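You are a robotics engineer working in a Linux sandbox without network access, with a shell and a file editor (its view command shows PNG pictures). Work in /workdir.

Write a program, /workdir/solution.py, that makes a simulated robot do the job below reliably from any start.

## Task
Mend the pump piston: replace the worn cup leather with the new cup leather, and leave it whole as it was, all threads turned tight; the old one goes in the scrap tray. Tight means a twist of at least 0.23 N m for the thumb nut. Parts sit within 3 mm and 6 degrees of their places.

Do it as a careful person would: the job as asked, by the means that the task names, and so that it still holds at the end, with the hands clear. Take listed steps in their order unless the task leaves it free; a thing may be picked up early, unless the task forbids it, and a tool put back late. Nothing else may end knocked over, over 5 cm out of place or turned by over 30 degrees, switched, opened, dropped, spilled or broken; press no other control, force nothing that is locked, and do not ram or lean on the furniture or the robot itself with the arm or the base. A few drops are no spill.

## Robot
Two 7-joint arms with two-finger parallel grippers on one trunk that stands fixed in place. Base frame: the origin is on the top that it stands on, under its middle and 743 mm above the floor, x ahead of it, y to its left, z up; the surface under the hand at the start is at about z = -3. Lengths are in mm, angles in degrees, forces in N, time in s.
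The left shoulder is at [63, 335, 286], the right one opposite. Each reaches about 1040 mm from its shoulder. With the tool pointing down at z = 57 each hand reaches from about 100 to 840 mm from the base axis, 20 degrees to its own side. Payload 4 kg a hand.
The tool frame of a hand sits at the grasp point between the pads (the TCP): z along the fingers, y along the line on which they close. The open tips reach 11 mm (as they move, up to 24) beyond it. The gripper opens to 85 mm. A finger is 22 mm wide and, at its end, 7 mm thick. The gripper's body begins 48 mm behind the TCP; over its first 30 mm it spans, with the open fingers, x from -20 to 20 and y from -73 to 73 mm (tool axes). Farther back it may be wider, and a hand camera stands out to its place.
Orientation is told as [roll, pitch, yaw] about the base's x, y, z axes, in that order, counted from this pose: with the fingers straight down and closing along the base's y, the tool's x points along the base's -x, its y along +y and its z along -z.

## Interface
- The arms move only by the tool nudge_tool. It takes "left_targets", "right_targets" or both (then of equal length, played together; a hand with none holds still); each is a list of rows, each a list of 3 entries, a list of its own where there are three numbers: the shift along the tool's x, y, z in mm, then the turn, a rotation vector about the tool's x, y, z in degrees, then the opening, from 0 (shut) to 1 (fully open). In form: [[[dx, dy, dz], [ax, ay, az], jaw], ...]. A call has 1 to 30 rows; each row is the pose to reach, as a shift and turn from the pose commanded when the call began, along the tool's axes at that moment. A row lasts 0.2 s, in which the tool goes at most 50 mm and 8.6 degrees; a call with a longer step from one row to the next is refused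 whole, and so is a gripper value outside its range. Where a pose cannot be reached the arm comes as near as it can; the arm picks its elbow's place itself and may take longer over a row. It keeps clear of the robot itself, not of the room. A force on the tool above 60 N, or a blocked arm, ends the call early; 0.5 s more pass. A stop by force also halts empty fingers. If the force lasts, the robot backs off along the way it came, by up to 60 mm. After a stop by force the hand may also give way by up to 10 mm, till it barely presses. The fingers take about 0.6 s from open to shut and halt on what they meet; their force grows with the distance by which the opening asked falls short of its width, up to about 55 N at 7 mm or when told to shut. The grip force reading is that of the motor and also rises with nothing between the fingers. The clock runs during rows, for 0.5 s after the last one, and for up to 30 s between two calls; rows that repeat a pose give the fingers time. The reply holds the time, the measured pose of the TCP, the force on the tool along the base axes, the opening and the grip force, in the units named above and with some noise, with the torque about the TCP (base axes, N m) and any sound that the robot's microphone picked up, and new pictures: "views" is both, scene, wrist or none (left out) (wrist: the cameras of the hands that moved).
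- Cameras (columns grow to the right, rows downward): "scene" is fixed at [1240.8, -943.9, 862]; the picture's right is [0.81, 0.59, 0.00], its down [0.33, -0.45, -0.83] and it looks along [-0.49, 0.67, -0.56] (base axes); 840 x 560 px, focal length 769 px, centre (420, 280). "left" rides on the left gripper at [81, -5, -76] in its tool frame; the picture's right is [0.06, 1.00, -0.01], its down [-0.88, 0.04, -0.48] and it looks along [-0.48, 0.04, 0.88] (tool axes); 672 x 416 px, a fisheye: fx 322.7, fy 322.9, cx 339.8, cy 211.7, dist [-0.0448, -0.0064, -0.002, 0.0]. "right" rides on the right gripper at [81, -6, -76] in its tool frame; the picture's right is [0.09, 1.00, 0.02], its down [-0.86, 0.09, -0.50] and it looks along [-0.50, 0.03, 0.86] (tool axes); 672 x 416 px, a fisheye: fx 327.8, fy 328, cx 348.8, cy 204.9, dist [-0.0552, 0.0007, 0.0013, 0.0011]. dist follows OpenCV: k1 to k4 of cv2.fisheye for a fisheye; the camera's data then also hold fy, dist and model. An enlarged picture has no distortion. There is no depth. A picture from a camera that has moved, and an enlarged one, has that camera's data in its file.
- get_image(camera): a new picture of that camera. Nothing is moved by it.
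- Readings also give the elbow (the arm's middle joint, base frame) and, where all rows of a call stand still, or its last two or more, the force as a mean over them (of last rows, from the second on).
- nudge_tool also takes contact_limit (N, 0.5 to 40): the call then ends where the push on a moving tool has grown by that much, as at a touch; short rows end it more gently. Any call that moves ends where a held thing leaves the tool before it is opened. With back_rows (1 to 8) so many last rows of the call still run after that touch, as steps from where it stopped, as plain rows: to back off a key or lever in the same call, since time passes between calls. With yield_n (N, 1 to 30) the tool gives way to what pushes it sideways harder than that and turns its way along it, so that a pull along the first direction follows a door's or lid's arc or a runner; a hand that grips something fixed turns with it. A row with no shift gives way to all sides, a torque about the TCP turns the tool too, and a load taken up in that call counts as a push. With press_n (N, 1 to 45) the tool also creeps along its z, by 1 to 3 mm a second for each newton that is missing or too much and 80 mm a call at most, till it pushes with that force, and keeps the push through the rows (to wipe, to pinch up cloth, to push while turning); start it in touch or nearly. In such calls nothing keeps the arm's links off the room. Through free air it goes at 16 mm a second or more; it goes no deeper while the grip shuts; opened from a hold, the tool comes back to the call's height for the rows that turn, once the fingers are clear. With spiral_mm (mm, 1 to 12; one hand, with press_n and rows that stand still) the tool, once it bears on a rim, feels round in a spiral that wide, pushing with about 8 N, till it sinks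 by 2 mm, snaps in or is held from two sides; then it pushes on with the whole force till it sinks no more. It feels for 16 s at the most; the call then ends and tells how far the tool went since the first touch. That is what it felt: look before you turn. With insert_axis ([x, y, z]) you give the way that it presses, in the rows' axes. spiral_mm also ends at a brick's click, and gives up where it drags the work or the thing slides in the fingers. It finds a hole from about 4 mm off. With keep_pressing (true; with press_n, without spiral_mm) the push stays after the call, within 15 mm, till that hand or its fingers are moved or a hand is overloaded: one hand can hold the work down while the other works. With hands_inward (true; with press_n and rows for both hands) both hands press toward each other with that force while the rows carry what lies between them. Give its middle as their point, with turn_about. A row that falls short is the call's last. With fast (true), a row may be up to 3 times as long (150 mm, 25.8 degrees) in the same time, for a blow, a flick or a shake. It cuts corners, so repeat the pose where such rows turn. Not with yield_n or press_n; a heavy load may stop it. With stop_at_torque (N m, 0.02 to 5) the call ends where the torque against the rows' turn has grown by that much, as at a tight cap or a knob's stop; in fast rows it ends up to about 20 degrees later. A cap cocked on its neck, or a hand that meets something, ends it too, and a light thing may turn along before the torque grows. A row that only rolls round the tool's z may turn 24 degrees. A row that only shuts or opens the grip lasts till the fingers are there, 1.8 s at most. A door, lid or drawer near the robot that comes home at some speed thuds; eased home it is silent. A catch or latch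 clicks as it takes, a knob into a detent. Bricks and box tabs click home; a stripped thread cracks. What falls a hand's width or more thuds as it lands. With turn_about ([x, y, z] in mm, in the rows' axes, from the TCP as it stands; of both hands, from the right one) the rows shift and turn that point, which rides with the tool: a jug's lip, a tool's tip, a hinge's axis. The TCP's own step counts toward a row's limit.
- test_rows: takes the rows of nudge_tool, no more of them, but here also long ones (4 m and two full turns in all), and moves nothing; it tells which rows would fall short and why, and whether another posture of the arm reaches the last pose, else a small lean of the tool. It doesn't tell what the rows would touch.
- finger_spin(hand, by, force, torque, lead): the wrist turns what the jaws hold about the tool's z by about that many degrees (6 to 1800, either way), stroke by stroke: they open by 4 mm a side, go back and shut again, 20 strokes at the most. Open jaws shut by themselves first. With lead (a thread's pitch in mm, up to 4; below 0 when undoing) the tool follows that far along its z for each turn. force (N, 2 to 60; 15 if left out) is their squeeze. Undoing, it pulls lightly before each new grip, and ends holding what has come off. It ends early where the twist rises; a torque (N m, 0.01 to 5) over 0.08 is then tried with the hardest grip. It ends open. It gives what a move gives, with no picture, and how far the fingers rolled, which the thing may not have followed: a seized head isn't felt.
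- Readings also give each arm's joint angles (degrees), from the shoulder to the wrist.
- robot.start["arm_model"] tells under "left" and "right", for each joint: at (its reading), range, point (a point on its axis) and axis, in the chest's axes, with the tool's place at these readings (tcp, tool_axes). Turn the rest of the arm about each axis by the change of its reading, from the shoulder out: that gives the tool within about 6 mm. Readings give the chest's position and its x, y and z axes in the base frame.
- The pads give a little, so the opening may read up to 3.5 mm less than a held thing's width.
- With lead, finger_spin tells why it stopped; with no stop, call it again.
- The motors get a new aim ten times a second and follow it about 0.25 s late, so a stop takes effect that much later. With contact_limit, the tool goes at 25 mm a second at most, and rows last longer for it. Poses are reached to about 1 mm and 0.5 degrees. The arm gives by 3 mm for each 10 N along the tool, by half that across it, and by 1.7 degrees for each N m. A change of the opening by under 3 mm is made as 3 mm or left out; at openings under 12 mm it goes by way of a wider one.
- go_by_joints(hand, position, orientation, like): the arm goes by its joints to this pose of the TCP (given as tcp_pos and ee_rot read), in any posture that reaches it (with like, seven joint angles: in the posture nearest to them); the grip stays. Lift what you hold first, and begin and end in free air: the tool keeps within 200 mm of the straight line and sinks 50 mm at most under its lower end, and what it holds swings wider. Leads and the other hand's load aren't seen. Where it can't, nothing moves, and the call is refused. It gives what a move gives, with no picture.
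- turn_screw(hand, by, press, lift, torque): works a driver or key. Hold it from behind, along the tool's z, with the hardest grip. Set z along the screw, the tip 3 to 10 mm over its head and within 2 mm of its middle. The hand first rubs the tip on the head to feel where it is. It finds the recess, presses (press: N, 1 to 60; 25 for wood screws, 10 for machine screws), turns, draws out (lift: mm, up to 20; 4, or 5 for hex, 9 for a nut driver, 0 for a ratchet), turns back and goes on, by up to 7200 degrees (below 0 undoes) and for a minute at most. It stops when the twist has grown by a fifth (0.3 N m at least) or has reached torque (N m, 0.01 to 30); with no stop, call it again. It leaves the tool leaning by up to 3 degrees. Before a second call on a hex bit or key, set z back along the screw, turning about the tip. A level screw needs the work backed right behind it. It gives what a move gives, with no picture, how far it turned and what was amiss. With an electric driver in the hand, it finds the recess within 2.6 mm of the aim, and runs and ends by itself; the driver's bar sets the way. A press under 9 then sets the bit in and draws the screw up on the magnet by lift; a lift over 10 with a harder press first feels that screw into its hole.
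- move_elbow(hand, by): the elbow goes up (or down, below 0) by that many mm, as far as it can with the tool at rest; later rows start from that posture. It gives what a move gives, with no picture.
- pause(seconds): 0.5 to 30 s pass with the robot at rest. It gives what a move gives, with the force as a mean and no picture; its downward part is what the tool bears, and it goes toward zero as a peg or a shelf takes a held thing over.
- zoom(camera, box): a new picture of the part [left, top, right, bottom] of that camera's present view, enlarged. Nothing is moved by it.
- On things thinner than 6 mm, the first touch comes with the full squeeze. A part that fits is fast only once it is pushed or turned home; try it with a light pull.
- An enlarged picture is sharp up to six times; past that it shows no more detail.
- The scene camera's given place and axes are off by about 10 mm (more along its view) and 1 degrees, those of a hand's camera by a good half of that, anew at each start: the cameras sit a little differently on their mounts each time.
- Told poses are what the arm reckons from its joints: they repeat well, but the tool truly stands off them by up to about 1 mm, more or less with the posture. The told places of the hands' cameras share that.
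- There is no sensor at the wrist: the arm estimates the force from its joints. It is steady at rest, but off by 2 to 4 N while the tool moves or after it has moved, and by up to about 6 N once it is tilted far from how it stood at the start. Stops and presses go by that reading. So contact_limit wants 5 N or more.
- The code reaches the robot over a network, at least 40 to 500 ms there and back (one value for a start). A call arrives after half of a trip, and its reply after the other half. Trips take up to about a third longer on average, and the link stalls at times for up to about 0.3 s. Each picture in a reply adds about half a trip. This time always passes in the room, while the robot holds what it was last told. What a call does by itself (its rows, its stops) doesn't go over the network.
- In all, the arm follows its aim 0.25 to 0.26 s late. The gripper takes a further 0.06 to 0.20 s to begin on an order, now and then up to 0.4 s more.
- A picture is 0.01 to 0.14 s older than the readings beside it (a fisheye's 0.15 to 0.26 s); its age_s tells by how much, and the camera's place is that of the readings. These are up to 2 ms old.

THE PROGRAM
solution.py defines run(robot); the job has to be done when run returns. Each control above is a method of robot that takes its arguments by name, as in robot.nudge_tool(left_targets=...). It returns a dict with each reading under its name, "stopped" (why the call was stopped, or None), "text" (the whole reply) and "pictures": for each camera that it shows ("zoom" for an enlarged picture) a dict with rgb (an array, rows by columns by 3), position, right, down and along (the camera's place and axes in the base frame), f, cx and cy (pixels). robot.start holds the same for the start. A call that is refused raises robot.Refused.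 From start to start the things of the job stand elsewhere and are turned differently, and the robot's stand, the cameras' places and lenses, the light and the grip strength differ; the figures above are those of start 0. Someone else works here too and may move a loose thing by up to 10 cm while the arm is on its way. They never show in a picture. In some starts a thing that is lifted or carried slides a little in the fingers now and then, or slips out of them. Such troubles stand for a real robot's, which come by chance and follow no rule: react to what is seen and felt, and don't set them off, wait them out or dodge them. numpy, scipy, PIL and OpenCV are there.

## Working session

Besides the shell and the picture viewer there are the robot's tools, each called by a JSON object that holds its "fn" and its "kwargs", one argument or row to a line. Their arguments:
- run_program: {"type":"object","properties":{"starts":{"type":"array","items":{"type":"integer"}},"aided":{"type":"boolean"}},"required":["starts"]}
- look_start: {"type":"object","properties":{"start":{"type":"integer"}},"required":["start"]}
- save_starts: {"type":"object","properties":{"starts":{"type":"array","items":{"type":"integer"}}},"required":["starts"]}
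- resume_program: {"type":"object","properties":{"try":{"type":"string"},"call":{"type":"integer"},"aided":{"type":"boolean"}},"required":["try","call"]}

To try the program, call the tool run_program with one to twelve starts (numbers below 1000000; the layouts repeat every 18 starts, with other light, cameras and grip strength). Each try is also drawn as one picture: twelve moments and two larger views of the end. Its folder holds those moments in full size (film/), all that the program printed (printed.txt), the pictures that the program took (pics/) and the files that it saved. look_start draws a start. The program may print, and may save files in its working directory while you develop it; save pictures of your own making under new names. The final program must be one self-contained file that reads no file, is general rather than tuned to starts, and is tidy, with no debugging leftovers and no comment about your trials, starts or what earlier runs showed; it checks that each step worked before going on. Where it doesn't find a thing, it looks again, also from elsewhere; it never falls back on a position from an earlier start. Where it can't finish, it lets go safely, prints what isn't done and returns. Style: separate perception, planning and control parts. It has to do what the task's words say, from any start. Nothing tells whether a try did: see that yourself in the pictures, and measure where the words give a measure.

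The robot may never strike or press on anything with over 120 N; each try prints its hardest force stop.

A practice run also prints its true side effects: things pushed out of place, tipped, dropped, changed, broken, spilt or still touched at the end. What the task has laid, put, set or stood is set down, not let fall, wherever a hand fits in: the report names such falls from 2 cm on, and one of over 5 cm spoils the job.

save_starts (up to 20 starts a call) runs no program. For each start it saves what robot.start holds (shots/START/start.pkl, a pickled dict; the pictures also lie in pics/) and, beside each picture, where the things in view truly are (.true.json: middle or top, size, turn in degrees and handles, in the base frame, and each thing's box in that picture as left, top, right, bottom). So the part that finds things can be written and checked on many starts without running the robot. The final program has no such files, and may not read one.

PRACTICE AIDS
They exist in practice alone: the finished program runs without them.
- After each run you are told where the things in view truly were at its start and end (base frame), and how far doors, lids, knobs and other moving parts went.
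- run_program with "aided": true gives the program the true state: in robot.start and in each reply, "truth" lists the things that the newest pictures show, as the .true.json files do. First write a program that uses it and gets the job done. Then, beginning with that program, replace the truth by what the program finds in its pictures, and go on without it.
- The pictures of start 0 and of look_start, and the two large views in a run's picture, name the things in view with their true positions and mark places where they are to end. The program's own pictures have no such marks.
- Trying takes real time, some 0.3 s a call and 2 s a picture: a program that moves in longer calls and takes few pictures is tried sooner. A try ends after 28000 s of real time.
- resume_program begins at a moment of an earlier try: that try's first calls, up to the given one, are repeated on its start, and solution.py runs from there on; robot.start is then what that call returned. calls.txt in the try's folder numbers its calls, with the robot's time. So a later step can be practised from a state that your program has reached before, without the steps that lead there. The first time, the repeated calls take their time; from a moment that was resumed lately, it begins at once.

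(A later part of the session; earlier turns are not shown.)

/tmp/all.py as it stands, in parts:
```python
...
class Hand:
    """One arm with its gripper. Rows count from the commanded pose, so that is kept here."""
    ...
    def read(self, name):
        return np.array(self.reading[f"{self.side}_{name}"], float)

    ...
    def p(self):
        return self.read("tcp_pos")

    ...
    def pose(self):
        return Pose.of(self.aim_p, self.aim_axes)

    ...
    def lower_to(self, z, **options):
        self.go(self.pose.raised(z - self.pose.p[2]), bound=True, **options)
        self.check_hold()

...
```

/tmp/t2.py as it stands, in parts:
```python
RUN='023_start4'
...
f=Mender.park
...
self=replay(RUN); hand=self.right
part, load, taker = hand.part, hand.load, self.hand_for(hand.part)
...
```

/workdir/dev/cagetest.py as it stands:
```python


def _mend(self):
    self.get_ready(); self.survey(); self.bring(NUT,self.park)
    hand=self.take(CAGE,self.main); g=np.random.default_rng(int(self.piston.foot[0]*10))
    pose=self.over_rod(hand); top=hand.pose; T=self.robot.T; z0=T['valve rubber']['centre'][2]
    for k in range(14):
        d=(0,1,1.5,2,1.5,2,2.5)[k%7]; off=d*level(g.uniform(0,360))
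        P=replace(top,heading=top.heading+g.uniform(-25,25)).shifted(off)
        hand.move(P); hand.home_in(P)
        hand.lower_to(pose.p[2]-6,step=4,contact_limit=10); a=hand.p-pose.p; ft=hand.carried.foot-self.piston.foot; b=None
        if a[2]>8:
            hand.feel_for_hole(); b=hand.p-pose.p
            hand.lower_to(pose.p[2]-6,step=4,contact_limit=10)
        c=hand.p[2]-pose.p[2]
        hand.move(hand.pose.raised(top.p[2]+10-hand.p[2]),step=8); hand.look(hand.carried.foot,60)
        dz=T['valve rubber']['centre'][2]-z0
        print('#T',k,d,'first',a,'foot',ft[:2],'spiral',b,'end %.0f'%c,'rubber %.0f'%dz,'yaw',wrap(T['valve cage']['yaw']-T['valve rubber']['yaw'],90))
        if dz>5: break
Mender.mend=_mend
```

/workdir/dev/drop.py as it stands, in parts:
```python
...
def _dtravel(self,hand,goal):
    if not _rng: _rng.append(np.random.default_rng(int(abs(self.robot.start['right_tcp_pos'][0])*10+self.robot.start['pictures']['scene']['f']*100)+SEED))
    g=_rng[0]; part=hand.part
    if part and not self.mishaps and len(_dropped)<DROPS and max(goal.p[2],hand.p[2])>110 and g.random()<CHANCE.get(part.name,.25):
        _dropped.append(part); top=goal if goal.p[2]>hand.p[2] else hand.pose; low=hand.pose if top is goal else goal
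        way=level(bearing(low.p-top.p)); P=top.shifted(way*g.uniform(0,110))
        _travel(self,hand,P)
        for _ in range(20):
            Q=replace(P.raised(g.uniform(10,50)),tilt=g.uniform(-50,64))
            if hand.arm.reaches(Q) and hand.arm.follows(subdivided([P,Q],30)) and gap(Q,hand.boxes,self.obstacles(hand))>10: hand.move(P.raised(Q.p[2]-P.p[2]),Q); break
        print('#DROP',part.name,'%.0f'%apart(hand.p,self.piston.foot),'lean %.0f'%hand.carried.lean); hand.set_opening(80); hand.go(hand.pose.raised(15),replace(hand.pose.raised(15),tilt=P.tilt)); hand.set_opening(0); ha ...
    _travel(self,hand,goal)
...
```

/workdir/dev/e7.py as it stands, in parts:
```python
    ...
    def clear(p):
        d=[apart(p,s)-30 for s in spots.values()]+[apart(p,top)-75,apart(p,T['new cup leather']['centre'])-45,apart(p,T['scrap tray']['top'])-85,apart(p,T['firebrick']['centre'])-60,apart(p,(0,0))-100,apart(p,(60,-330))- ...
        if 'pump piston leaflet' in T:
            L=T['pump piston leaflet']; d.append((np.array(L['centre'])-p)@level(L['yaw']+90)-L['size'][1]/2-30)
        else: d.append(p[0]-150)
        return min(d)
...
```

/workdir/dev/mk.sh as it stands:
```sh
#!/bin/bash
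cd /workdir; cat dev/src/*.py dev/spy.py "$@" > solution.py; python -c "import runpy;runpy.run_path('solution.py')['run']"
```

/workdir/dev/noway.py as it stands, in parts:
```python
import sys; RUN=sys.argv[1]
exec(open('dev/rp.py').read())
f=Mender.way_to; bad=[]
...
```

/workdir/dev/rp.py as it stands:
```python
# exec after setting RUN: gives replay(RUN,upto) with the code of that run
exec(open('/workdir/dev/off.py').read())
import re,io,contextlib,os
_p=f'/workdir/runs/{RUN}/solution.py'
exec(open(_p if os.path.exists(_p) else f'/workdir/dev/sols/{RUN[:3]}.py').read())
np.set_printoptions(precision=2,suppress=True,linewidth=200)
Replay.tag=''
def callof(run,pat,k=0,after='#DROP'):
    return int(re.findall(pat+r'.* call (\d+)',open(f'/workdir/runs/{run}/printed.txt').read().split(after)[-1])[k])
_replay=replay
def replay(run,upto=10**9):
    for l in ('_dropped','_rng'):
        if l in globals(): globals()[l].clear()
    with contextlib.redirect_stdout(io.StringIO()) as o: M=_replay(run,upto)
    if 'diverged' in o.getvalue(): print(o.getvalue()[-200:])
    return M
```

```bash
cd /workdir && grep -h "#T" runs/028_start*/printed.txt
```

```text
#T 0 0 first [ 0.1  0.3 -0.1] foot [-0.1  0.4] spiral None end -0 rubber 0 yaw 15.0
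#T 1 1 first [ 0.1 -0.1 -0.1] foot [-0.1  0.2] spiral None end -0 rubber 0 yaw 2.0
#T 2 1.5 first [ 0.1  0.2 -0.1] foot [0.2 0.6] spiral None end -0 rubber 0 yaw -8.0
#T 3 2 first [ 0.8  0.5 24.6] foot [0.8 0.5] spiral [ 0.6 -1.   0.1] end 0 rubber 0 yaw 0.0
#T 4 1.5 first [ 1.  -0.3  0. ] foot [ 1.  -0.2] spiral None end 0 rubber 0 yaw -25.0
#T 5 2 first [0.7 0.7 0.1] foot [0.9 0.6] spiral None end 0 rubber 0 yaw 22.0
#T 6 2.5 first [ 2.1 -0.2 25.4] foot [ 1.8 -0. ] spiral [ 1.   0.5 -0.1] end -0 rubber 0 yaw 21.0
#T 7 0 first [ 0.3 -0.2 -0.2] foot [0.2 0.1] spiral None end -0 rubber 0 yaw -17.0
#T 8 1 first [-0.1 -0.3 -0.2] foot [ 0.3 -0.3] spiral None end -0 rubber 0 yaw -25.0
#T 9 1.5 first [ 0.9 -0.4  0. ] foot [ 0.6 -0.2] spiral None end 0 rubber 0 yaw 14.0
#T 10 2 first [ 0.1 -0.1  0. ] foot [ 0.3 -0.2] spiral None end 0 rubber 0 yaw -14.0
#T 11 1.5 first [-0.2 -0.2  0. ] foot [ 0.1 -0.3] spiral None end 0 rubber 0 yaw 15.0
#T 12 2 first [ 2.5  2.  26.6] foot [2.  2.2] spiral [0.9 0.2 0. ] end 0 rubber 0 yaw -13.0
#T 13 2.5 first [ 0.4  1.3 25.1] foot [0.3 0.8] spiral [ 0.7  0.2 -0.1] end -0 rubber 0 yaw 0.0
#T 0 0 first [-0.9  0.4 -0.2] foot [-1.   0.3] spiral None end -0 rubber 0 yaw 1.0
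#T 1 1 first [ 0.  -0.2 -0.1] foot [-0.3 -0.6] spiral None end -0 rubber 0 yaw 16.0
#T 2 1.5 first [ 0.3 -0.4 -0.2] foot [ 0.1 -0.6] spiral None end -0 rubber 0 yaw -11.0
#T 3 2 first [-1.   0.5 -0.4] foot [-0.8  0.3] spiral None end -0 rubber 0 yaw -21.0
#T 4 1.5 first [ 0.2 -0.2 -0.1] foot [0.3 0.3] spiral None end -0 rubber 0 yaw -5.0
#T 5 2 first [ 0.3 -0.  -0.2] foot [0.1 0. ] spiral None end -0 rubber 0 yaw -2.0
#T 6 2.5 first [ 1.8 -2.5 30.3] foot [ 2.1 -2.6] spiral [-0.4  1.  -0.3] end -0 rubber 0 yaw 24.0
#T 7 0 first [ 0.2  0.2 -0.3] foot [0.5 0.1] spiral None end -0 rubber 0 yaw -17.0
#T 8 1 first [ 0.5  0.1 -0.3] foot [ 0.9 -0. ] spiral None end -0 rubber 0 yaw 4.0
#T 9 1.5 first [ 0.2 -0.1 -0.5] foot [ 0.4 -0.6] spiral None end -1 rubber 0 yaw 9.0
#T 10 2 first [-0.7  0.9 -0.5] foot [-0.5  0.8] spiral None end -1 rubber 0 yaw 6.0
#T 11 1.5 first [ 0.4 -0.3 -0.3] foot [ 0.3 -0. ] spiral None end -0 rubber 0 yaw -20.0
#T 12 2 first [ 0.  -0.6 -0.3] foot [ 0.1 -0.3] spiral None end -0 rubber 0 yaw -15.0
#T 13 2.5 first [-0.2 -0.5 -0.4] foot [ 0.2 -0.4] spiral None end -0 rubber 0 yaw -5.0
#T 0 0 first [ 0.9 -0.4 -0. ] foot [ 1.  -0.3] spiral None end -0 rubber 0 yaw -15.0
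#T 1 1 first [ 0.4 -0.8 -0. ] foot [ 0.3 -1.1] spiral None end -0 rubber 0 yaw -14.0
#T 2 1.5 first [0.9 0.  0.1] foot [1.  0.6] spiral None end 0 rubber 0 yaw 21.0
#T 3 2 first [ 0.9 -0.2  0.1] foot [0.8 0. ] spiral None end 0 rubber 0 yaw 24.0
#T 4 1.5 first [ 0.3  0.6 -0. ] foot [0.8 0.3] spiral None end -0 rubber 0 yaw -10.0
#T 5 2 first [-0.2 -0.5 -0.2] foot [ 0.1 -0. ] spiral None end -0 rubber 0 yaw 22.0
#T 6 2.5 first [0.2 0.4 0.1] foot [0.1 0.2] spiral None end 0 rubber 0 yaw -18.0
#T 7 0 first [ 0.4  0.6 -0.2] foot [0.2 0.5] spiral None end -0 rubber 0 yaw -23.0
#T 8 1 first [-0.4  0.1 -0.4] foot [-0.4  0.1] spiral None end -0 rubber 0 yaw -21.0
#T 9 1.5 first [-0.2  0.3 -0.3] foot [0.4 0.6] spiral None end -0 rubber 0 yaw -1.0
#T 10 2 first [ 0.4 -1.  -0.1] foot [ 0.5 -0.6] spiral None end -0 rubber 0 yaw 20.0
#T 11 1.5 first [ 0.2 -0.7 -0. ] foot [ 0.1 -0.7] spiral None end -0 rubber 0 yaw 17.0
#T 12 2 first [ 0.7  0.2 -0. ] foot [1.1 0.3] spiral None end -0 rubber 0 yaw -9.0
#T 13 2.5 first [ 0.9 -0.5 -0.1] foot [ 0.8 -0.8] spiral None end -0 rubber 0 yaw -21.0
#T 0 0 first [-0.3  0.1 -0.2] foot [-0.2  0.2] spiral None end -0 rubber 0 yaw -2.0
#T 1 1 first [ 0.4 -0.4 -0.2] foot [ 0.6 -0.5] spiral None end -0 rubber 0 yaw -11.0
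#T 2 1.5 first [ 0.3  0.6 -0.4] foot [0.6 0.4] spiral None end -0 rubber 0 yaw 4.0
#T 3 2 first [ 0.   0.8 -0.2] foot [0.2 0.7] spiral None end -0 rubber 0 yaw 12.0
#T 4 1.5 first [ 0.4 -0.4 -0.2] foot [ 0.2 -0.9] spiral None end -0 rubber 0 yaw -14.0
#T 5 2 first [-0.5 -0.1 -0.1] foot [-0.2 -0.2] spiral None end -0 rubber 0 yaw 5.0
#T 6 2.5 first [-0.6 -0.2 -0. ] foot [-0.5  0.2] spiral None end -0 rubber 0 yaw 16.0
#T 7 0 first [ 0.2  0.4 -0.3] foot [0.1 0.3] spiral None end -0 rubber 0 yaw -8.0
#T 8 1 first [-0.5  0.1 -0.3] foot [-0.5 -0.3] spiral None end -0 rubber 0 yaw 23.0
#T 9 1.5 first [-0.6  0.1 -0.4] foot [-0.6  0. ] spiral None end -0 rubber 0 yaw -16.0
#T 10 2 first [ 0.4 -0.1 -0.3] foot [ 0.3 -0.3] spiral None end -0 rubber 0 yaw -3.0
#T 11 1.5 first [ 0.5  0.8 24.6] foot [0.6 0.2] spiral [-0.5 -0.7 -0.3] end -0 rubber 0 yaw -2.0
#T 12 2 first [ 2.   1.2 26.4] foot [1.6 1.5] spiral [ 0.9  0.2 21.5] end 21 rubber 66 yaw -24.0
```

```bash
cd /workdir && python - <<'EOF'
s=open('dev/cagetest.py').read()
s=s.replace("range(14)","range(36)").replace("d=(0,1,1.5,2,1.5,2,2.5)[k%7]","d=(2.5,3,3.5)[k%3]")
s=s.replace("""            hand.lower_to(pose.p[2]-6,step=4,contact_limit=10)
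        c=""","""            for lim in (10,18,28,40):
                if hand.p[2]>pose.p[2]+8: hand.lower_to(pose.p[2]-2,step=2,contact_limit=lim); print('#T push',lim,hand.p-pose.p)
        c=""")
s=s.replace("        print('#T',k","        if b is not None or dz>2: print('#T',k")
open('dev/cagetest.py','w').write(s)
EOF
dev/mk.sh dev/log.py dev/cagetest.py
```

```text
(no output)
```

{"fn": "run_program", "kwargs": {
  "starts": [101,18,100],
  "aided": true
}}

```text
start 101: the program ran to its end; ended at 240 s after 112 calls; force stops 0; side effects: piston cage is still touched; picture: runs/029_start101/film.png
truly, at the start (base frame, mm): new cup leather middle [430.0, -105.0, -1.0], turned 87.0 degrees; brass follower middle [464.0, -9.0, 32.0], turned 6.0 degrees; valve rubber middle [464.0, -9.0, 47.0], turned 6.0 degrees; valve weight middle [464.0, -9.0, 57.0], turned 6.0 degrees; valve cage middle [464.0, -9.0, 55.0], turned 6.0 degrees; thumb nut middle [464.0, -9.0, 92.0], turned 68.0 degrees; worn cup leather middle [464.0, -9.0, 25.0], turned 6.0 degrees; scrap tray top [736.0, 32.0, -5.0], turned 13.0 degrees; pump piston leaflet middle [424.0, 297.0, 117.0], turned 19.0 degrees; firebrick middle [301.0, -171.0, 2.0], turned -7.0 degrees
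truly, at the end (base frame, mm): new cup leather middle [430.0, -105.0, -1.0], turned 87.0 degrees; brass follower middle [464.0, -9.0, 32.0], turned 6.0 degrees; valve rubber middle [464.0, -10.0, 114.0], turned 6.0 degrees; valve weight middle [464.0, -10.0, 124.0], turned 6.0 degrees; valve cage middle [463.0, -11.0, 136.0], turned 17.0 degrees; thumb nut middle [484.0, 103.0, -2.0], turned 14.0 degrees; worn cup leather middle [464.0, -9.0, 25.0], turned 6.0 degrees; scrap tray top [736.0, 32.0, -5.0], turned 13.0 degrees; firebrick middle [301.0, -171.0, 2.0], turned -7.0 degrees; pump piston leaflet middle [424.0, 297.0, 117.0], turned 19.0 degrees; scrap tray middle [736.0, 32.0, 3.0], turned 13.0 degrees; tallow crock middle [750.0, 436.0, 21.0], turned -8.0 degrees
3 w 20.4 87.5 j [29, 35, -15, 82, 10, 64, -6]  
#> check_load valve cage call 105 cpu 18
#  part_in valve cage OK [-0.7  0.   0.3] clear 0.61 hue -0.14 -0.25 lean 0
#< load valve cage seen-exp None exp-true err [-0.   1.2 -1.5] yaw 6.0 tilt 1/0
  nudge_ 229.7 241 r [464.0, -8.6, 174.8] [0.0, 0.2, -139.8] F [-0.4, -0.2, -1.8] T 0.02 w 20.4 87.9 j [29, 36, -15, 83, 10, 62, -6]  
  nudge_ 230.9 242 r [462.8, -10.5, 174.9] [0.0, 0.3, -128.6] F [0.0, 0.8, -1.5] T 0.19 w 20.4 87.8 j [28, 36, -18, 84, 12, 62, 4]  
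  nudge_ 231.9 243 r [462.7, -11.0, 174.3] [0.0, 0.2, -129.1] F [-0.4, 0.3, -1.1] T 0.1 w 20.4 87.8 j [28, 36, -18, 84, 12, 62, 3]  
  nudge_ 236.8 250 r [463.9, -9.1, 98.6] [-0.2, 0.5, -129.0] F [0.5, 1.8, 8.2] T 0.03 w 20.4 87.7 j [28, 41, -16, 89, 13, 51, 2]  
  nudge_ 239.6 257 r [462.6, -11.0, 179.3] [0.0, 0.3, -129.1] F [-0.3, 0.0, -1.6] T 0.05 w 20.4 87.7 j [28, 35, -18, 84, 11, 63, 4]  
#T 0 2.5 first [ 0.1 -0.6 -0.1] foot [ 0.1 -0.1] spiral None end -0 rubber 67 yaw 12.0

start 18: the program ran to its end; ended at 316 s after 149 calls; force stops 0; side effects: piston cage is still touched; picture: runs/029_start18/film.png
truly, at the start (base frame, mm): new cup leather middle [551.0, 51.0, 5.0], turned -109.0 degrees; brass follower middle [589.0, -119.0, 39.0], turned -5.0 degrees; valve rubber middle [589.0, -119.0, 54.0], turned -5.0 degrees; valve weight middle [589.0, -119.0, 64.0], turned -5.0 degrees; valve cage middle [589.0, -119.0, 62.0], turned -5.0 degrees; thumb nut middle [589.0, -119.0, 99.0], turned -5.0 degrees; worn cup leather middle [589.0, -119.0, 32.0], turned -5.0 degrees; scrap tray top [878.0, -144.0, 0.0], turned 3.0 degrees; pump piston leaflet middle [517.0, 223.0, 139.0], turned -7.0 degrees; firebrick middle [342.0, -280.0, 8.0], turned -23.0 degrees
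truly, at the end (base frame, mm): new cup leather middle [551.0, 51.0, 5.0], turned -109.0 degrees; brass follower middle [590.0, -118.0, 39.0], turned -6.0 degrees; valve rubber middle [589.0, -118.0, 98.0], turned -6.0 degrees; valve weight middle [589.0, -118.0, 108.0], turned -6.0 degrees; valve cage middle [589.0, -119.0, 127.0], turned -24.0 degrees; thumb nut middle [569.0, -231.0, 4.0], turned -66.0 degrees; worn cup leather middle [589.0, -118.0, 32.0], turned -6.0 degrees; scrap tray top [878.0, -144.0, 0.0], turned 3.0 degrees; pump piston leaflet middle [517.0, 223.0, 139.0], turned -7.0 degrees; scrap tray middle [878.0, -144.0, 8.0], turned 3.0 degrees; firebrick middle [342.0, -280.0, 8.0], turned -23.0 degrees
 pose now l 
#T push 10 [ 0.5  0.  22.4]
  nudge_ 307.9 358 r [590.0, -118.7, 129.2] [0.4, -0.6, -178.3] F [-3.1, 1.0, 0.6] T -0.09 w 20.7 38.7 j [14, 46, -15, 73, 12, 64, -28] stopped in row 8 (right hand): the force on the tool changed by as much as was asked; the commanded pose now l 
#T push 18 [ 0.4  0.  22.1]
  nudge_ 310.8 367 r [590.0, -118.5, 128.2] [0.4, -0.6, -178.3] F [-1.4, 2.5, 2.2] T -0.07 w 20.7 38.6 j [14, 46, -15, 73, 12, 64, -28] stopped in row 11 (right hand): the force on the tool changed by as much as was asked; the commanded pose now  
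#T push 28 [ 0.4  0.2 21.1]
  nudge_ 313.8 378 r [590.1, -118.3, 127.9] [0.5, -0.3, -178.3] F [-13.8, -3.6, 38.0] T -0.06 w 20.7 38.7 j [14, 46, -15, 73, 12, 63, -28]  
#T push 40 [ 0.5  0.4 20.8]
  nudge_ 316.2 383 r [590.3, -118.1, 172.0] [0.3, -0.5, -178.3] F [0.5, 1.1, -3.1] T -0.16 w 20.7 39.0 j [14, 43, -15, 69, 11, 69, -27]  
#T 1 3 first [-0.6 -0.8 22.5] foot [-0.2 -0.4] spiral [ 0.2 -0.2 22.5] end 21 rubber 44 yaw -18.0

start 100: the program ran to its end; ended at 467 s after 216 calls; force stops 0; side effects: piston cage is still touched; picture: runs/029_start100/film.png
truly, at the start (base frame, mm): new cup leather middle [576.0, 2.0, -1.0], turned -103.0 degrees; brass follower middle [535.0, -97.0, 32.0], turned 5.0 degrees; valve rubber middle [535.0, -97.0, 47.0], turned 5.0 degrees; valve weight middle [535.0, -97.0, 57.0], turned 5.0 degrees; valve cage middle [535.0, -97.0, 55.0], turned 5.0 degrees; thumb nut middle [535.0, -97.0, 90.0], turned 5.0 degrees; worn cup leather middle [535.0, -97.0, 25.0], turned 5.0 degrees; scrap tray top [831.0, -63.0, -5.0], turned -4.0 degrees; pump piston leaflet middle [495.0, 258.0, 122.0], turned 22.0 degrees; firebrick middle [314.0, -316.0, 2.0], turned 4.0 degrees
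truly, at the end (base frame, mm): new cup leather middle [576.0, 2.0, -1.0], turned -103.0 degrees; brass follower middle [535.0, -97.0, 32.0], turned 5.0 degrees; valve rubber middle [536.0, -96.0, 117.0], turned 5.0 degrees; valve weight middle [536.0, -96.0, 127.0], turned 5.0 degrees; valve cage middle [535.0, -96.0, 139.0], turned -1.0 degrees; thumb nut middle [574.0, -204.0, -2.0], turned 73.0 degrees; worn cup leather middle [535.0, -97.0, 25.0], turned 5.0 degrees; scrap tray top [831.0, -63.0, -5.0], turned -4.0 degrees; pump piston leaflet middle [495.0, 258.0, 122.0], turned 22.0 degrees; scrap tray middle [831.0, -63.0, 3.0], turned -4.0 degrees; firebrick middle [314.0, -316.0, 2.0], turned 4.0 degrees; tallow crock middle [748.0, 376.0, 22.0], turned 24.0 degrees
 20.4 90.2 j [10, 40, -28, 79, 19, 66, -18]  
  nudge_ 455.9 579 r [538.2, -98.2, 126.2] [-0.1, 0.1, -158.0] F [0.8, 0.1, 1.4] T -0.03 w 20.4 89.9 j [11, 43, -26, 83, 20, 59, -20] stopped in row 16 (right hand): the force on the tool changed by as much as was asked; the commanded pose now  
  nudge_ 461.1 589 r [534.8, -96.3, 117.4] [0.4, 0.0, -158.1] F [0.61, -0.06, 7.39] T 0.04 w 20.4 89.5 j [12, 43, -26, 84, 21, 58, -21] stopped in row 2 (right hand): it sank and bears again, or is held from two sides; the commanded pose is now t ['the right tool went since the first touch: [-3.2, 1.8, -8.6]']
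  nudge_ 464.0 597 r [534.9, -95.9, 99.2] [0.4, 0.0, -158.1] F [0.6, -0.9, 6.3] T 0.17 w 20.4 89.6 j [12, 45, -25, 85, 22, 55, -21]  
#T push 10 [0.5 0.3 0. ]
  nudge_ 466.9 603 r [534.7, -95.7, 183.3] [0.4, 0.0, -158.1] F [1.8, 0.5, -0.6] T -0.02 w 20.4 89.7 j [12, 39, -26, 79, 18, 67, -18]  
#T 14 3.5 first [ 3.8 -2.  27. ] foot [ 4.  -1.8] spiral [ 0.4 -0.1 18.2] end 0 rubber 70 yaw -6.0
```

```bash
cd /workdir && grep -c "#T" runs/029_start*/printed.txt; grep -h -A3 "#T push" runs/029_start*/printed.txt | grep "#T"; grep -h "#T [0-9]" runs/029_start*/printed.txt | grep -v -E "\] end -?[01] rubber -?0" 
```

```text
runs/029_start100/printed.txt:8
runs/029_start101/printed.txt:1
runs/029_start18/printed.txt:6
#T push 10 [0.5 0.3 0. ]
#T 14 3.5 first [ 3.8 -2.  27. ] foot [ 4.  -1.8] spiral [ 0.4 -0.1 18.2] end 0 rubber 70 yaw -6.0
#T push 10 [ 0.5  0.  22.4]
#T push 18 [ 0.4  0.  22.1]
#T push 28 [ 0.4  0.2 21.1]
#T push 40 [ 0.5  0.4 20.8]
#T 1 3 first [-0.6 -0.8 22.5] foot [-0.2 -0.4] spiral [ 0.2 -0.2 22.5] end 21 rubber 44 yaw -18.0
#T 14 3.5 first [ 3.8 -2.  27. ] foot [ 4.  -1.8] spiral [ 0.4 -0.1 18.2] end 0 rubber 70 yaw -6.0
#T 0 2.5 first [ 0.1 -0.6 -0.1] foot [ 0.1 -0.1] spiral None end -0 rubber 67 yaw 12.0
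#T 1 3 first [-0.6 -0.8 22.5] foot [-0.2 -0.4] spiral [ 0.2 -0.2 22.5] end 21 rubber 44 yaw -18.0
```

```bash
cd /workdir && cat > dev/hi.py <<'EOF'
import sys; RUN=sys.argv[1]
exec(open('dev/rp.py').read())
out=[]; f=Hand.home_in; mv=Hand.move; cur=[]
def home_in(self,pose):
    cur[:]=[pose,[(self.p-pose.p)[:2],(self.aim_p-pose.p)[:2]]]; f(self,pose); out.append((self.part.name,cur[1],self.robot.n,pose.p)); cur.clear()
def move(self,*a,**k):
    mv(self,*a,**k)
    if cur: cur[1].append((self.p-cur[0].p)[:2])
Hand.home_in=home_in; Hand.move=move
M=replay(RUN)
for n,e,k,p in out:
    r=M.robot.R[k+1][1]; q=np.array(r[M.main.side+'_tcp_pos'])-p
    print(RUN[9:],n[-6:],*[np.round(x,1) for x in e],'then',np.round(q,1))
EOF
for r in 18 20 22 23 27 29; do echo 025_start$r; done | xargs -P2 -n1 python dev/hi.py
```

```text
20 eather [ 0.1 -0.1] [ 0. -0.] [-0. -0.] then [  0.2   0.3 -91.8]
20 llower [ 0.9 -0.2] [ 0.2 -0.1] [-0.6  0.3] [-0.2  0.2] then [  0.2   0.5 -88.3]
20 rubber [-0.3  0.2] [-0.1  0.1] [-0.2  0.4] [ 0.2 -0.6] then [ 0.7 -0.3 -7.8]
20 weight [0.7 0.1] [0.2 0. ] [-0.1  0.3] then [ -0.2   0.3 -57. ]
20 e cage [0.2 0. ] [0.1 0. ] [-0.3 -0.9] [ 0.2 -0.1] then [  0.5   0.8 -82.4]
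20 mb nut [-0.1 -0.4] [-0.  -0.1] [-0.1  0.6] [-0.1  0.6] then [  0.7   0.4 -10.7]
18 eather [0.7 0.1] [0.2 0. ] [-0.3  0.3] [-0.3  0.3] then [  0.2  -0.3 -87.3]
18 llower [0.3 0.6] [0.1 0.1] [-0.2 -0.7] [0.  0.4] then [  0.2   0.6 -83.8]
18 rubber [ 0.2 -0. ] [ 0.1 -0. ] [-0.2 -0. ] then [ -0.4  -0.3 -61. ]
18 weight [0.9 0.1] [0.2 0. ] [-0.4 -0.5] [0.4 0.1] then [ -0.    0.3 -52.9]
18 e cage [-0.8 -0. ] [-0.2 -0. ] [ 0.7 -0.8] [-0.3  0.9] then [ -0.5   0.6 -53.1]
18 mb nut [0.4 0.1] [0.1 0. ] [-0.3 -0.1] [0.  0.5] then [-0.2 -0.1 -9.5]
22 eather [0.1 0.4] [0.  0.1] [-0.1  0.4] [ 0.3 -0.3] then [  0.3  -0.2 -90.2]
22 llower [-0.1 -0.2] [-0.  -0.1] [ 0.2 -0.1] then [  0.4   0.3 -84. ]
22 rubber [-0.2 -0.3] [-0.  -0.1] [ 0.1 -0.3] [ 0.1 -0.2] then [  0.1   0.5 -61.3]
22 weight [-0.1 -0.4] [-0.  -0.1] [0.3 0.3] [-0.   0.1] then [ -1.    0.5 -53.9]
22 e cage [-0.3 -0.5] [-0.1 -0.1] [0.3 0. ] [0.2 0.2] then [  0.4   0.4 -77.6]
22 mb nut [-0.2  0. ] [-0.  0.] [ 0.  -0.7] [0.6 0.2] then [ 0.7  0.6 -9.1]
23 eather [-0.3  0.1] [-0.1  0. ] [-0.4 -0.6] [0.9 0.1] then [  0.7  -0.4 -86.2]
23 llower [0.3 0.5] [0.1 0.1] [-0.  -0.2] then [  0.2  -0.3 -82.8]
23 rubber [-0. -0.] [-0. -0.] [-0.2 -0. ] then [  0.7  -0.1 -60.5]
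23 weight [-0.1  0.3] [-0.   0.1] [-0.1  0.1] then [  0.2   0.3 -52.8]
23 e cage [0.1 0.7] [0.  0.2] [ 0.1 -0.3] [ 0.1 -0.4] then [ -0.1  -0.1 -76.8]
23 mb nut [-0.2  0.6] [-0.   0.1] [-0.1  0.1] then [  0.2  -0.2 -11.7]
27 eather [0.  0.1] [0. 0.] [-0.4  0.7] [ 0.4 -0.4] then [  0.2  -0.2 -89.3]
27 llower [-0.3  0.3] [-0.1  0.1] [-0.4  0.4] [ 0.7 -0.3] then [  0.6   0.2 -86.2]
27 rubber [0.4 0. ] [0.1 0. ] [-0.5 -0.3] [-0.1  0.5] then [ -0.3   0.2 -62.8]
27 weight [ 0.8 -0.2] [ 0.2 -0. ] [-0.4 -0.1] [-0.3 -0.1] then [  0.5  -0.1 -55.3]
27 e cage [-0.   0.7] [-0.   0.2] [-0.3 -0.1] [ 0.7 -0.5] then [  0.4  -0.1 -80.5]
27 mb nut [-0.2  0.5] [-0.1  0.1] [-0.6 -0.6] [0.6 0.4] then [  0.3   0.3 -12.3]
29 eather [0.8 0. ] [0.2 0. ] [-1.  -0.5] [0.6 0.3] then [  0.3   0.2 -84.6]
29 llower [-0.3  0.3] [-0.1  0.1] [0.9 0.1] [-0.4  0.1] then [ -0.    0.1 -83.1]
29 rubber [0.2 0.2] [0.  0.1] [-0.2 -0.7] [0.4 0.6] then [ -0.    0.8 -59.3]
29 weight [-0.3 -0.1] [-0.1 -0. ] [-0.3 -0. ] then [  0.4   0.3 -51.9]
29 e cage [0.1 1. ] [0.  0.3] [ 0.  -1.3] [-0.6  0.6] then [ -0.3   0.6 -76.5]
29 mb nut [0.  0.4] [0.  0.1] [ 0.1 -0.4] [ 0.3 -0.2] then [ -0.3   0.3 -10.3]
```

```bash
cd /workdir && wc -l dev/src/* && cat dev/src/30_control.py
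```

```text
  121 dev/src/00_geometry.py
  338 dev/src/10_perception.py
  184 dev/src/12_parts.py
  150 dev/src/14_table.py
  186 dev/src/20_planning.py
  225 dev/src/22_grips.py
  189 dev/src/30_control.py
  575 dev/src/40_task.py
 1968 total
# ======================================================================================
# Control
# ======================================================================================

TOOL_DOWN = np.diag([-1.0, 1.0, -1.0])


class Hand:
    """One arm with its gripper. Rows count from the commanded pose, so that is kept here."""

    MAX_ROWS = 30
    MAX_CALL_TURN = 150

    def __init__(self, robot, side):
        self.robot, self.side = robot, side
        self.reading = robot.start
        self.opening = min(self.width, FULL_OPENING)
        self.aim_p, self.aim_axes = self.p, self.axes
        self.arm = ArmModel(robot.start, side)
        self.first_view = View.of(robot.start["pictures"][side], (self.p, self.axes, self.width))
        self.camera_error = np.zeros(6)
        self.part = self.load = None  # what it holds, and that part's solid in the tool frame

    def read(self, name):
        return np.array(self.reading[f"{self.side}_{name}"], float)

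    @property
    def p(self):
        return self.read("tcp_pos")

    @property
    def axes(self):
        return Rotation.from_euler("xyz", self.read("ee_rot"), degrees=True).as_matrix() @ TOOL_DOWN

    @property
    def pose(self):
        return Pose.of(self.aim_p, self.aim_axes)

    @property
    def width(self):
        return float(self.read("width"))

    @property
    def squeezes(self):
        return self.read("grip_force") > 1.5

    @property
    def grips(self):
        """Whether the fingers hold something, and not just the rod or each other."""
        by_faces = self.load is not None and abs(self.load.axis[1]) > 0.7
        return self.squeezes and self.width > (2 if by_faces else 14)

    @property
    def carried(self):
        return self.load.moved(self.p, self.axes)

    @property
    def boxes(self):
        return hand_boxes(self.width if self.part else self.opening, self.load)

    @property
    def cloud(self):
        wrist = self.p - self.arm.hand * self.axes[:, 2]
        return np.vstack([hand_cloud(self.pose, self.width), limb_cloud(self.arm.shoulder, self.read("elbow"), wrist)])

    @property
    def joints(self):
        return self.read("joint angles")

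    def call(self, control, **arguments):
        """Run a control that moves the hand by itself."""
        self.reading = getattr(self.robot, control)(hand=self.side, **arguments)
        self.aim_p, self.aim_axes = self.p, self.axes

    def follow(self, poses, bound=False, **options):
        """Go through poses, one row each. Returns why the motion was stopped, or None."""
        poses = list(poses)
        while poses:
            rows = list(itertools.takewhile(lambda row: np.linalg.norm(row[1]) < self.MAX_CALL_TURN,
                                            map(self._row, poses[:self.MAX_ROWS])))
            batch, poses = poses[:len(rows)], poses[len(rows):]
            self.reading = self.robot.nudge_tool(**{f"{self.side}_targets": rows}, **options)
            stopped = self.reading["stopped"]
            if "out of reach" in self.reading["text"]:
                stopped = stopped or "out of reach"
            self._keep_aim(batch, stopped or "press_n" in options, bound and stopped != "out of reach")
            if stopped:
                return stopped
        return None

    def _row(self, pose):
        return [(self.aim_axes.T @ (pose.p - self.aim_p)).tolist(),
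                turn_vector(self.aim_axes.T @ pose.axes).tolist(),
                float(np.clip(self.opening / FULL_OPENING, 0, 1))]

    def _keep_aim(self, batch, cut_short, bound):
        """Reckon the commanded pose after a call, and draw it toward the measured one."""
        if cut_short:
            last = min(batch, key=lambda pose: np.linalg.norm(pose.p - self.p))
            way = unit(batch[-1].p - self.aim_p)
            aim = last.p + way * (way @ (self.p - last.p))
        else:
            last, aim = batch[-1], batch[-1].p
        miss, twist = self.p - aim, turn_vector(self.axes @ last.axes.T)
        if bound:
            miss, twist = np.zeros(3), np.zeros(3)
        self.aim_p = aim + miss * (0.25 if np.linalg.norm(miss) < 2.5 else 1.0)
        self.aim_axes = turn(twist * (0.25 if np.linalg.norm(twist) < 1.2 else 1.0)) @ last.axes

    def go(self, *goals, step=30.0, turn_step=7.5, settle=0, **options):
        """Go through goals on straight lines; a goal's heading counts from the one before."""
        start = replace(self.pose, heading=goals[0].heading - wrap(goals[0].heading - self.pose.heading))
        return self.follow(subdivided([start, *goals], step, turn_step) + [goals[-1]] * settle, **options)

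    def move(self, *goals, **options):
        """Go through free air, where a stop or a lost part is a mishap."""
        stopped = self.go(*goals, **options)
        self.check_hold()
        if stopped:
            raise Trouble(f"the {self.side} hand was stopped: {stopped}")

    def check_hold(self):
        if self.part and not self.grips:
            raise Trouble(f"the {self.part.name} slipped out of the fingers")

    def home_in(self, pose):
        """Go to a pose close by, and take up what the arm falls short of it."""
        for _ in range(2):
            self.aim_p, self.aim_axes = self.p, self.axes
            self.move(pose, settle=1)
            if apart(self.p, pose.p) < 0.3:
                break

    def lower_to(self, z, **options):
        self.go(self.pose.raised(z - self.pose.p[2]), bound=True, **options)
        self.check_hold()

    def feel_for_hole(self):
        self.follow([self.pose] * 2, press_n=8, spiral_mm=4, insert_axis=(self.axes.T @ -UP).tolist())
        self.check_hold()

    def comes_along(self, pull):
        """Whether what the fingers hold follows a short pull upward; if not, the pull is taken back."""
        before = self.p[2]
        self.go(self.pose.raised(pull), bound=True, settle=1)
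        if self.p[2] - before > pull / 2:
            return True
        self.go(self.pose.raised(-pull), bound=True)
        return False

    def spin(self, middle, turned, z, **options):
        """Roll the upright tool to a heading so far from a middle one, and meanwhile go to a height."""
        start = replace(self.pose, heading=middle + wrap(self.pose.heading - middle))
        return self.follow(subdivided([start, Pose(at_height(start.p, z), middle + turned)], 30, 22), **options)

    def tightens(self, pitch, torque):
        """Run the nut between the fingers down its thread; whether it got as tight as a torque."""
        self.call("finger_spin", by=1800, force=30, lead=pitch, torque=torque)
        self.opening = self.width
        return "rose to the torque asked for" in (self.reading["stopped"] or "")

    def swing_to(self, pose, bend=1):
        """Go to a pose in free air by the joints, into the posture with the elbow up."""
        orientation = Rotation.from_matrix(pose.axes @ TOOL_DOWN).as_euler("xyz", degrees=True)
        self.call("go_by_joints", position=pose.p.tolist(), orientation=orientation.tolist(),
                  like=self.arm.posture(pose, bend).tolist())

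    def raise_elbow(self):
        if abs(self.joints[2]) > 20:
            self.call("move_elbow", by=300)

    def look(self, target=None, radius=50.0):
        """The hand camera's whole picture, or the part of it round a target, enlarged."""
        if target is None:
            picture = self.robot.get_image(camera=self.side)["pictures"][self.side]
        else:
            p, axes, _ = self.first_view.hand
            view, target = self.first_view.corrected(self.camera_error), p + axes @ self.axes.T @ (target - self.p)
            half = min(radius * view.pixels_per_mm(target), view.size.min() / 2)
            middle = np.clip(view.project(target), half, view.size - half)
            picture = self.robot.zoom(camera=self.side, box=[*(middle - half), *(middle + half)])["pictures"]["zoom"]
        return View.of(picture, (self.p, self.axes, self.width)).corrected(self.camera_error)

    def set_opening(self, opening):
        self.opening = float(np.clip(opening, 0, FULL_OPENING))
        row = [[0, 0, 0], [0, 0, 0], self.opening / FULL_OPENING]
        self.reading = self.robot.nudge_tool(**{f"{self.side}_targets": [row, row]})
```

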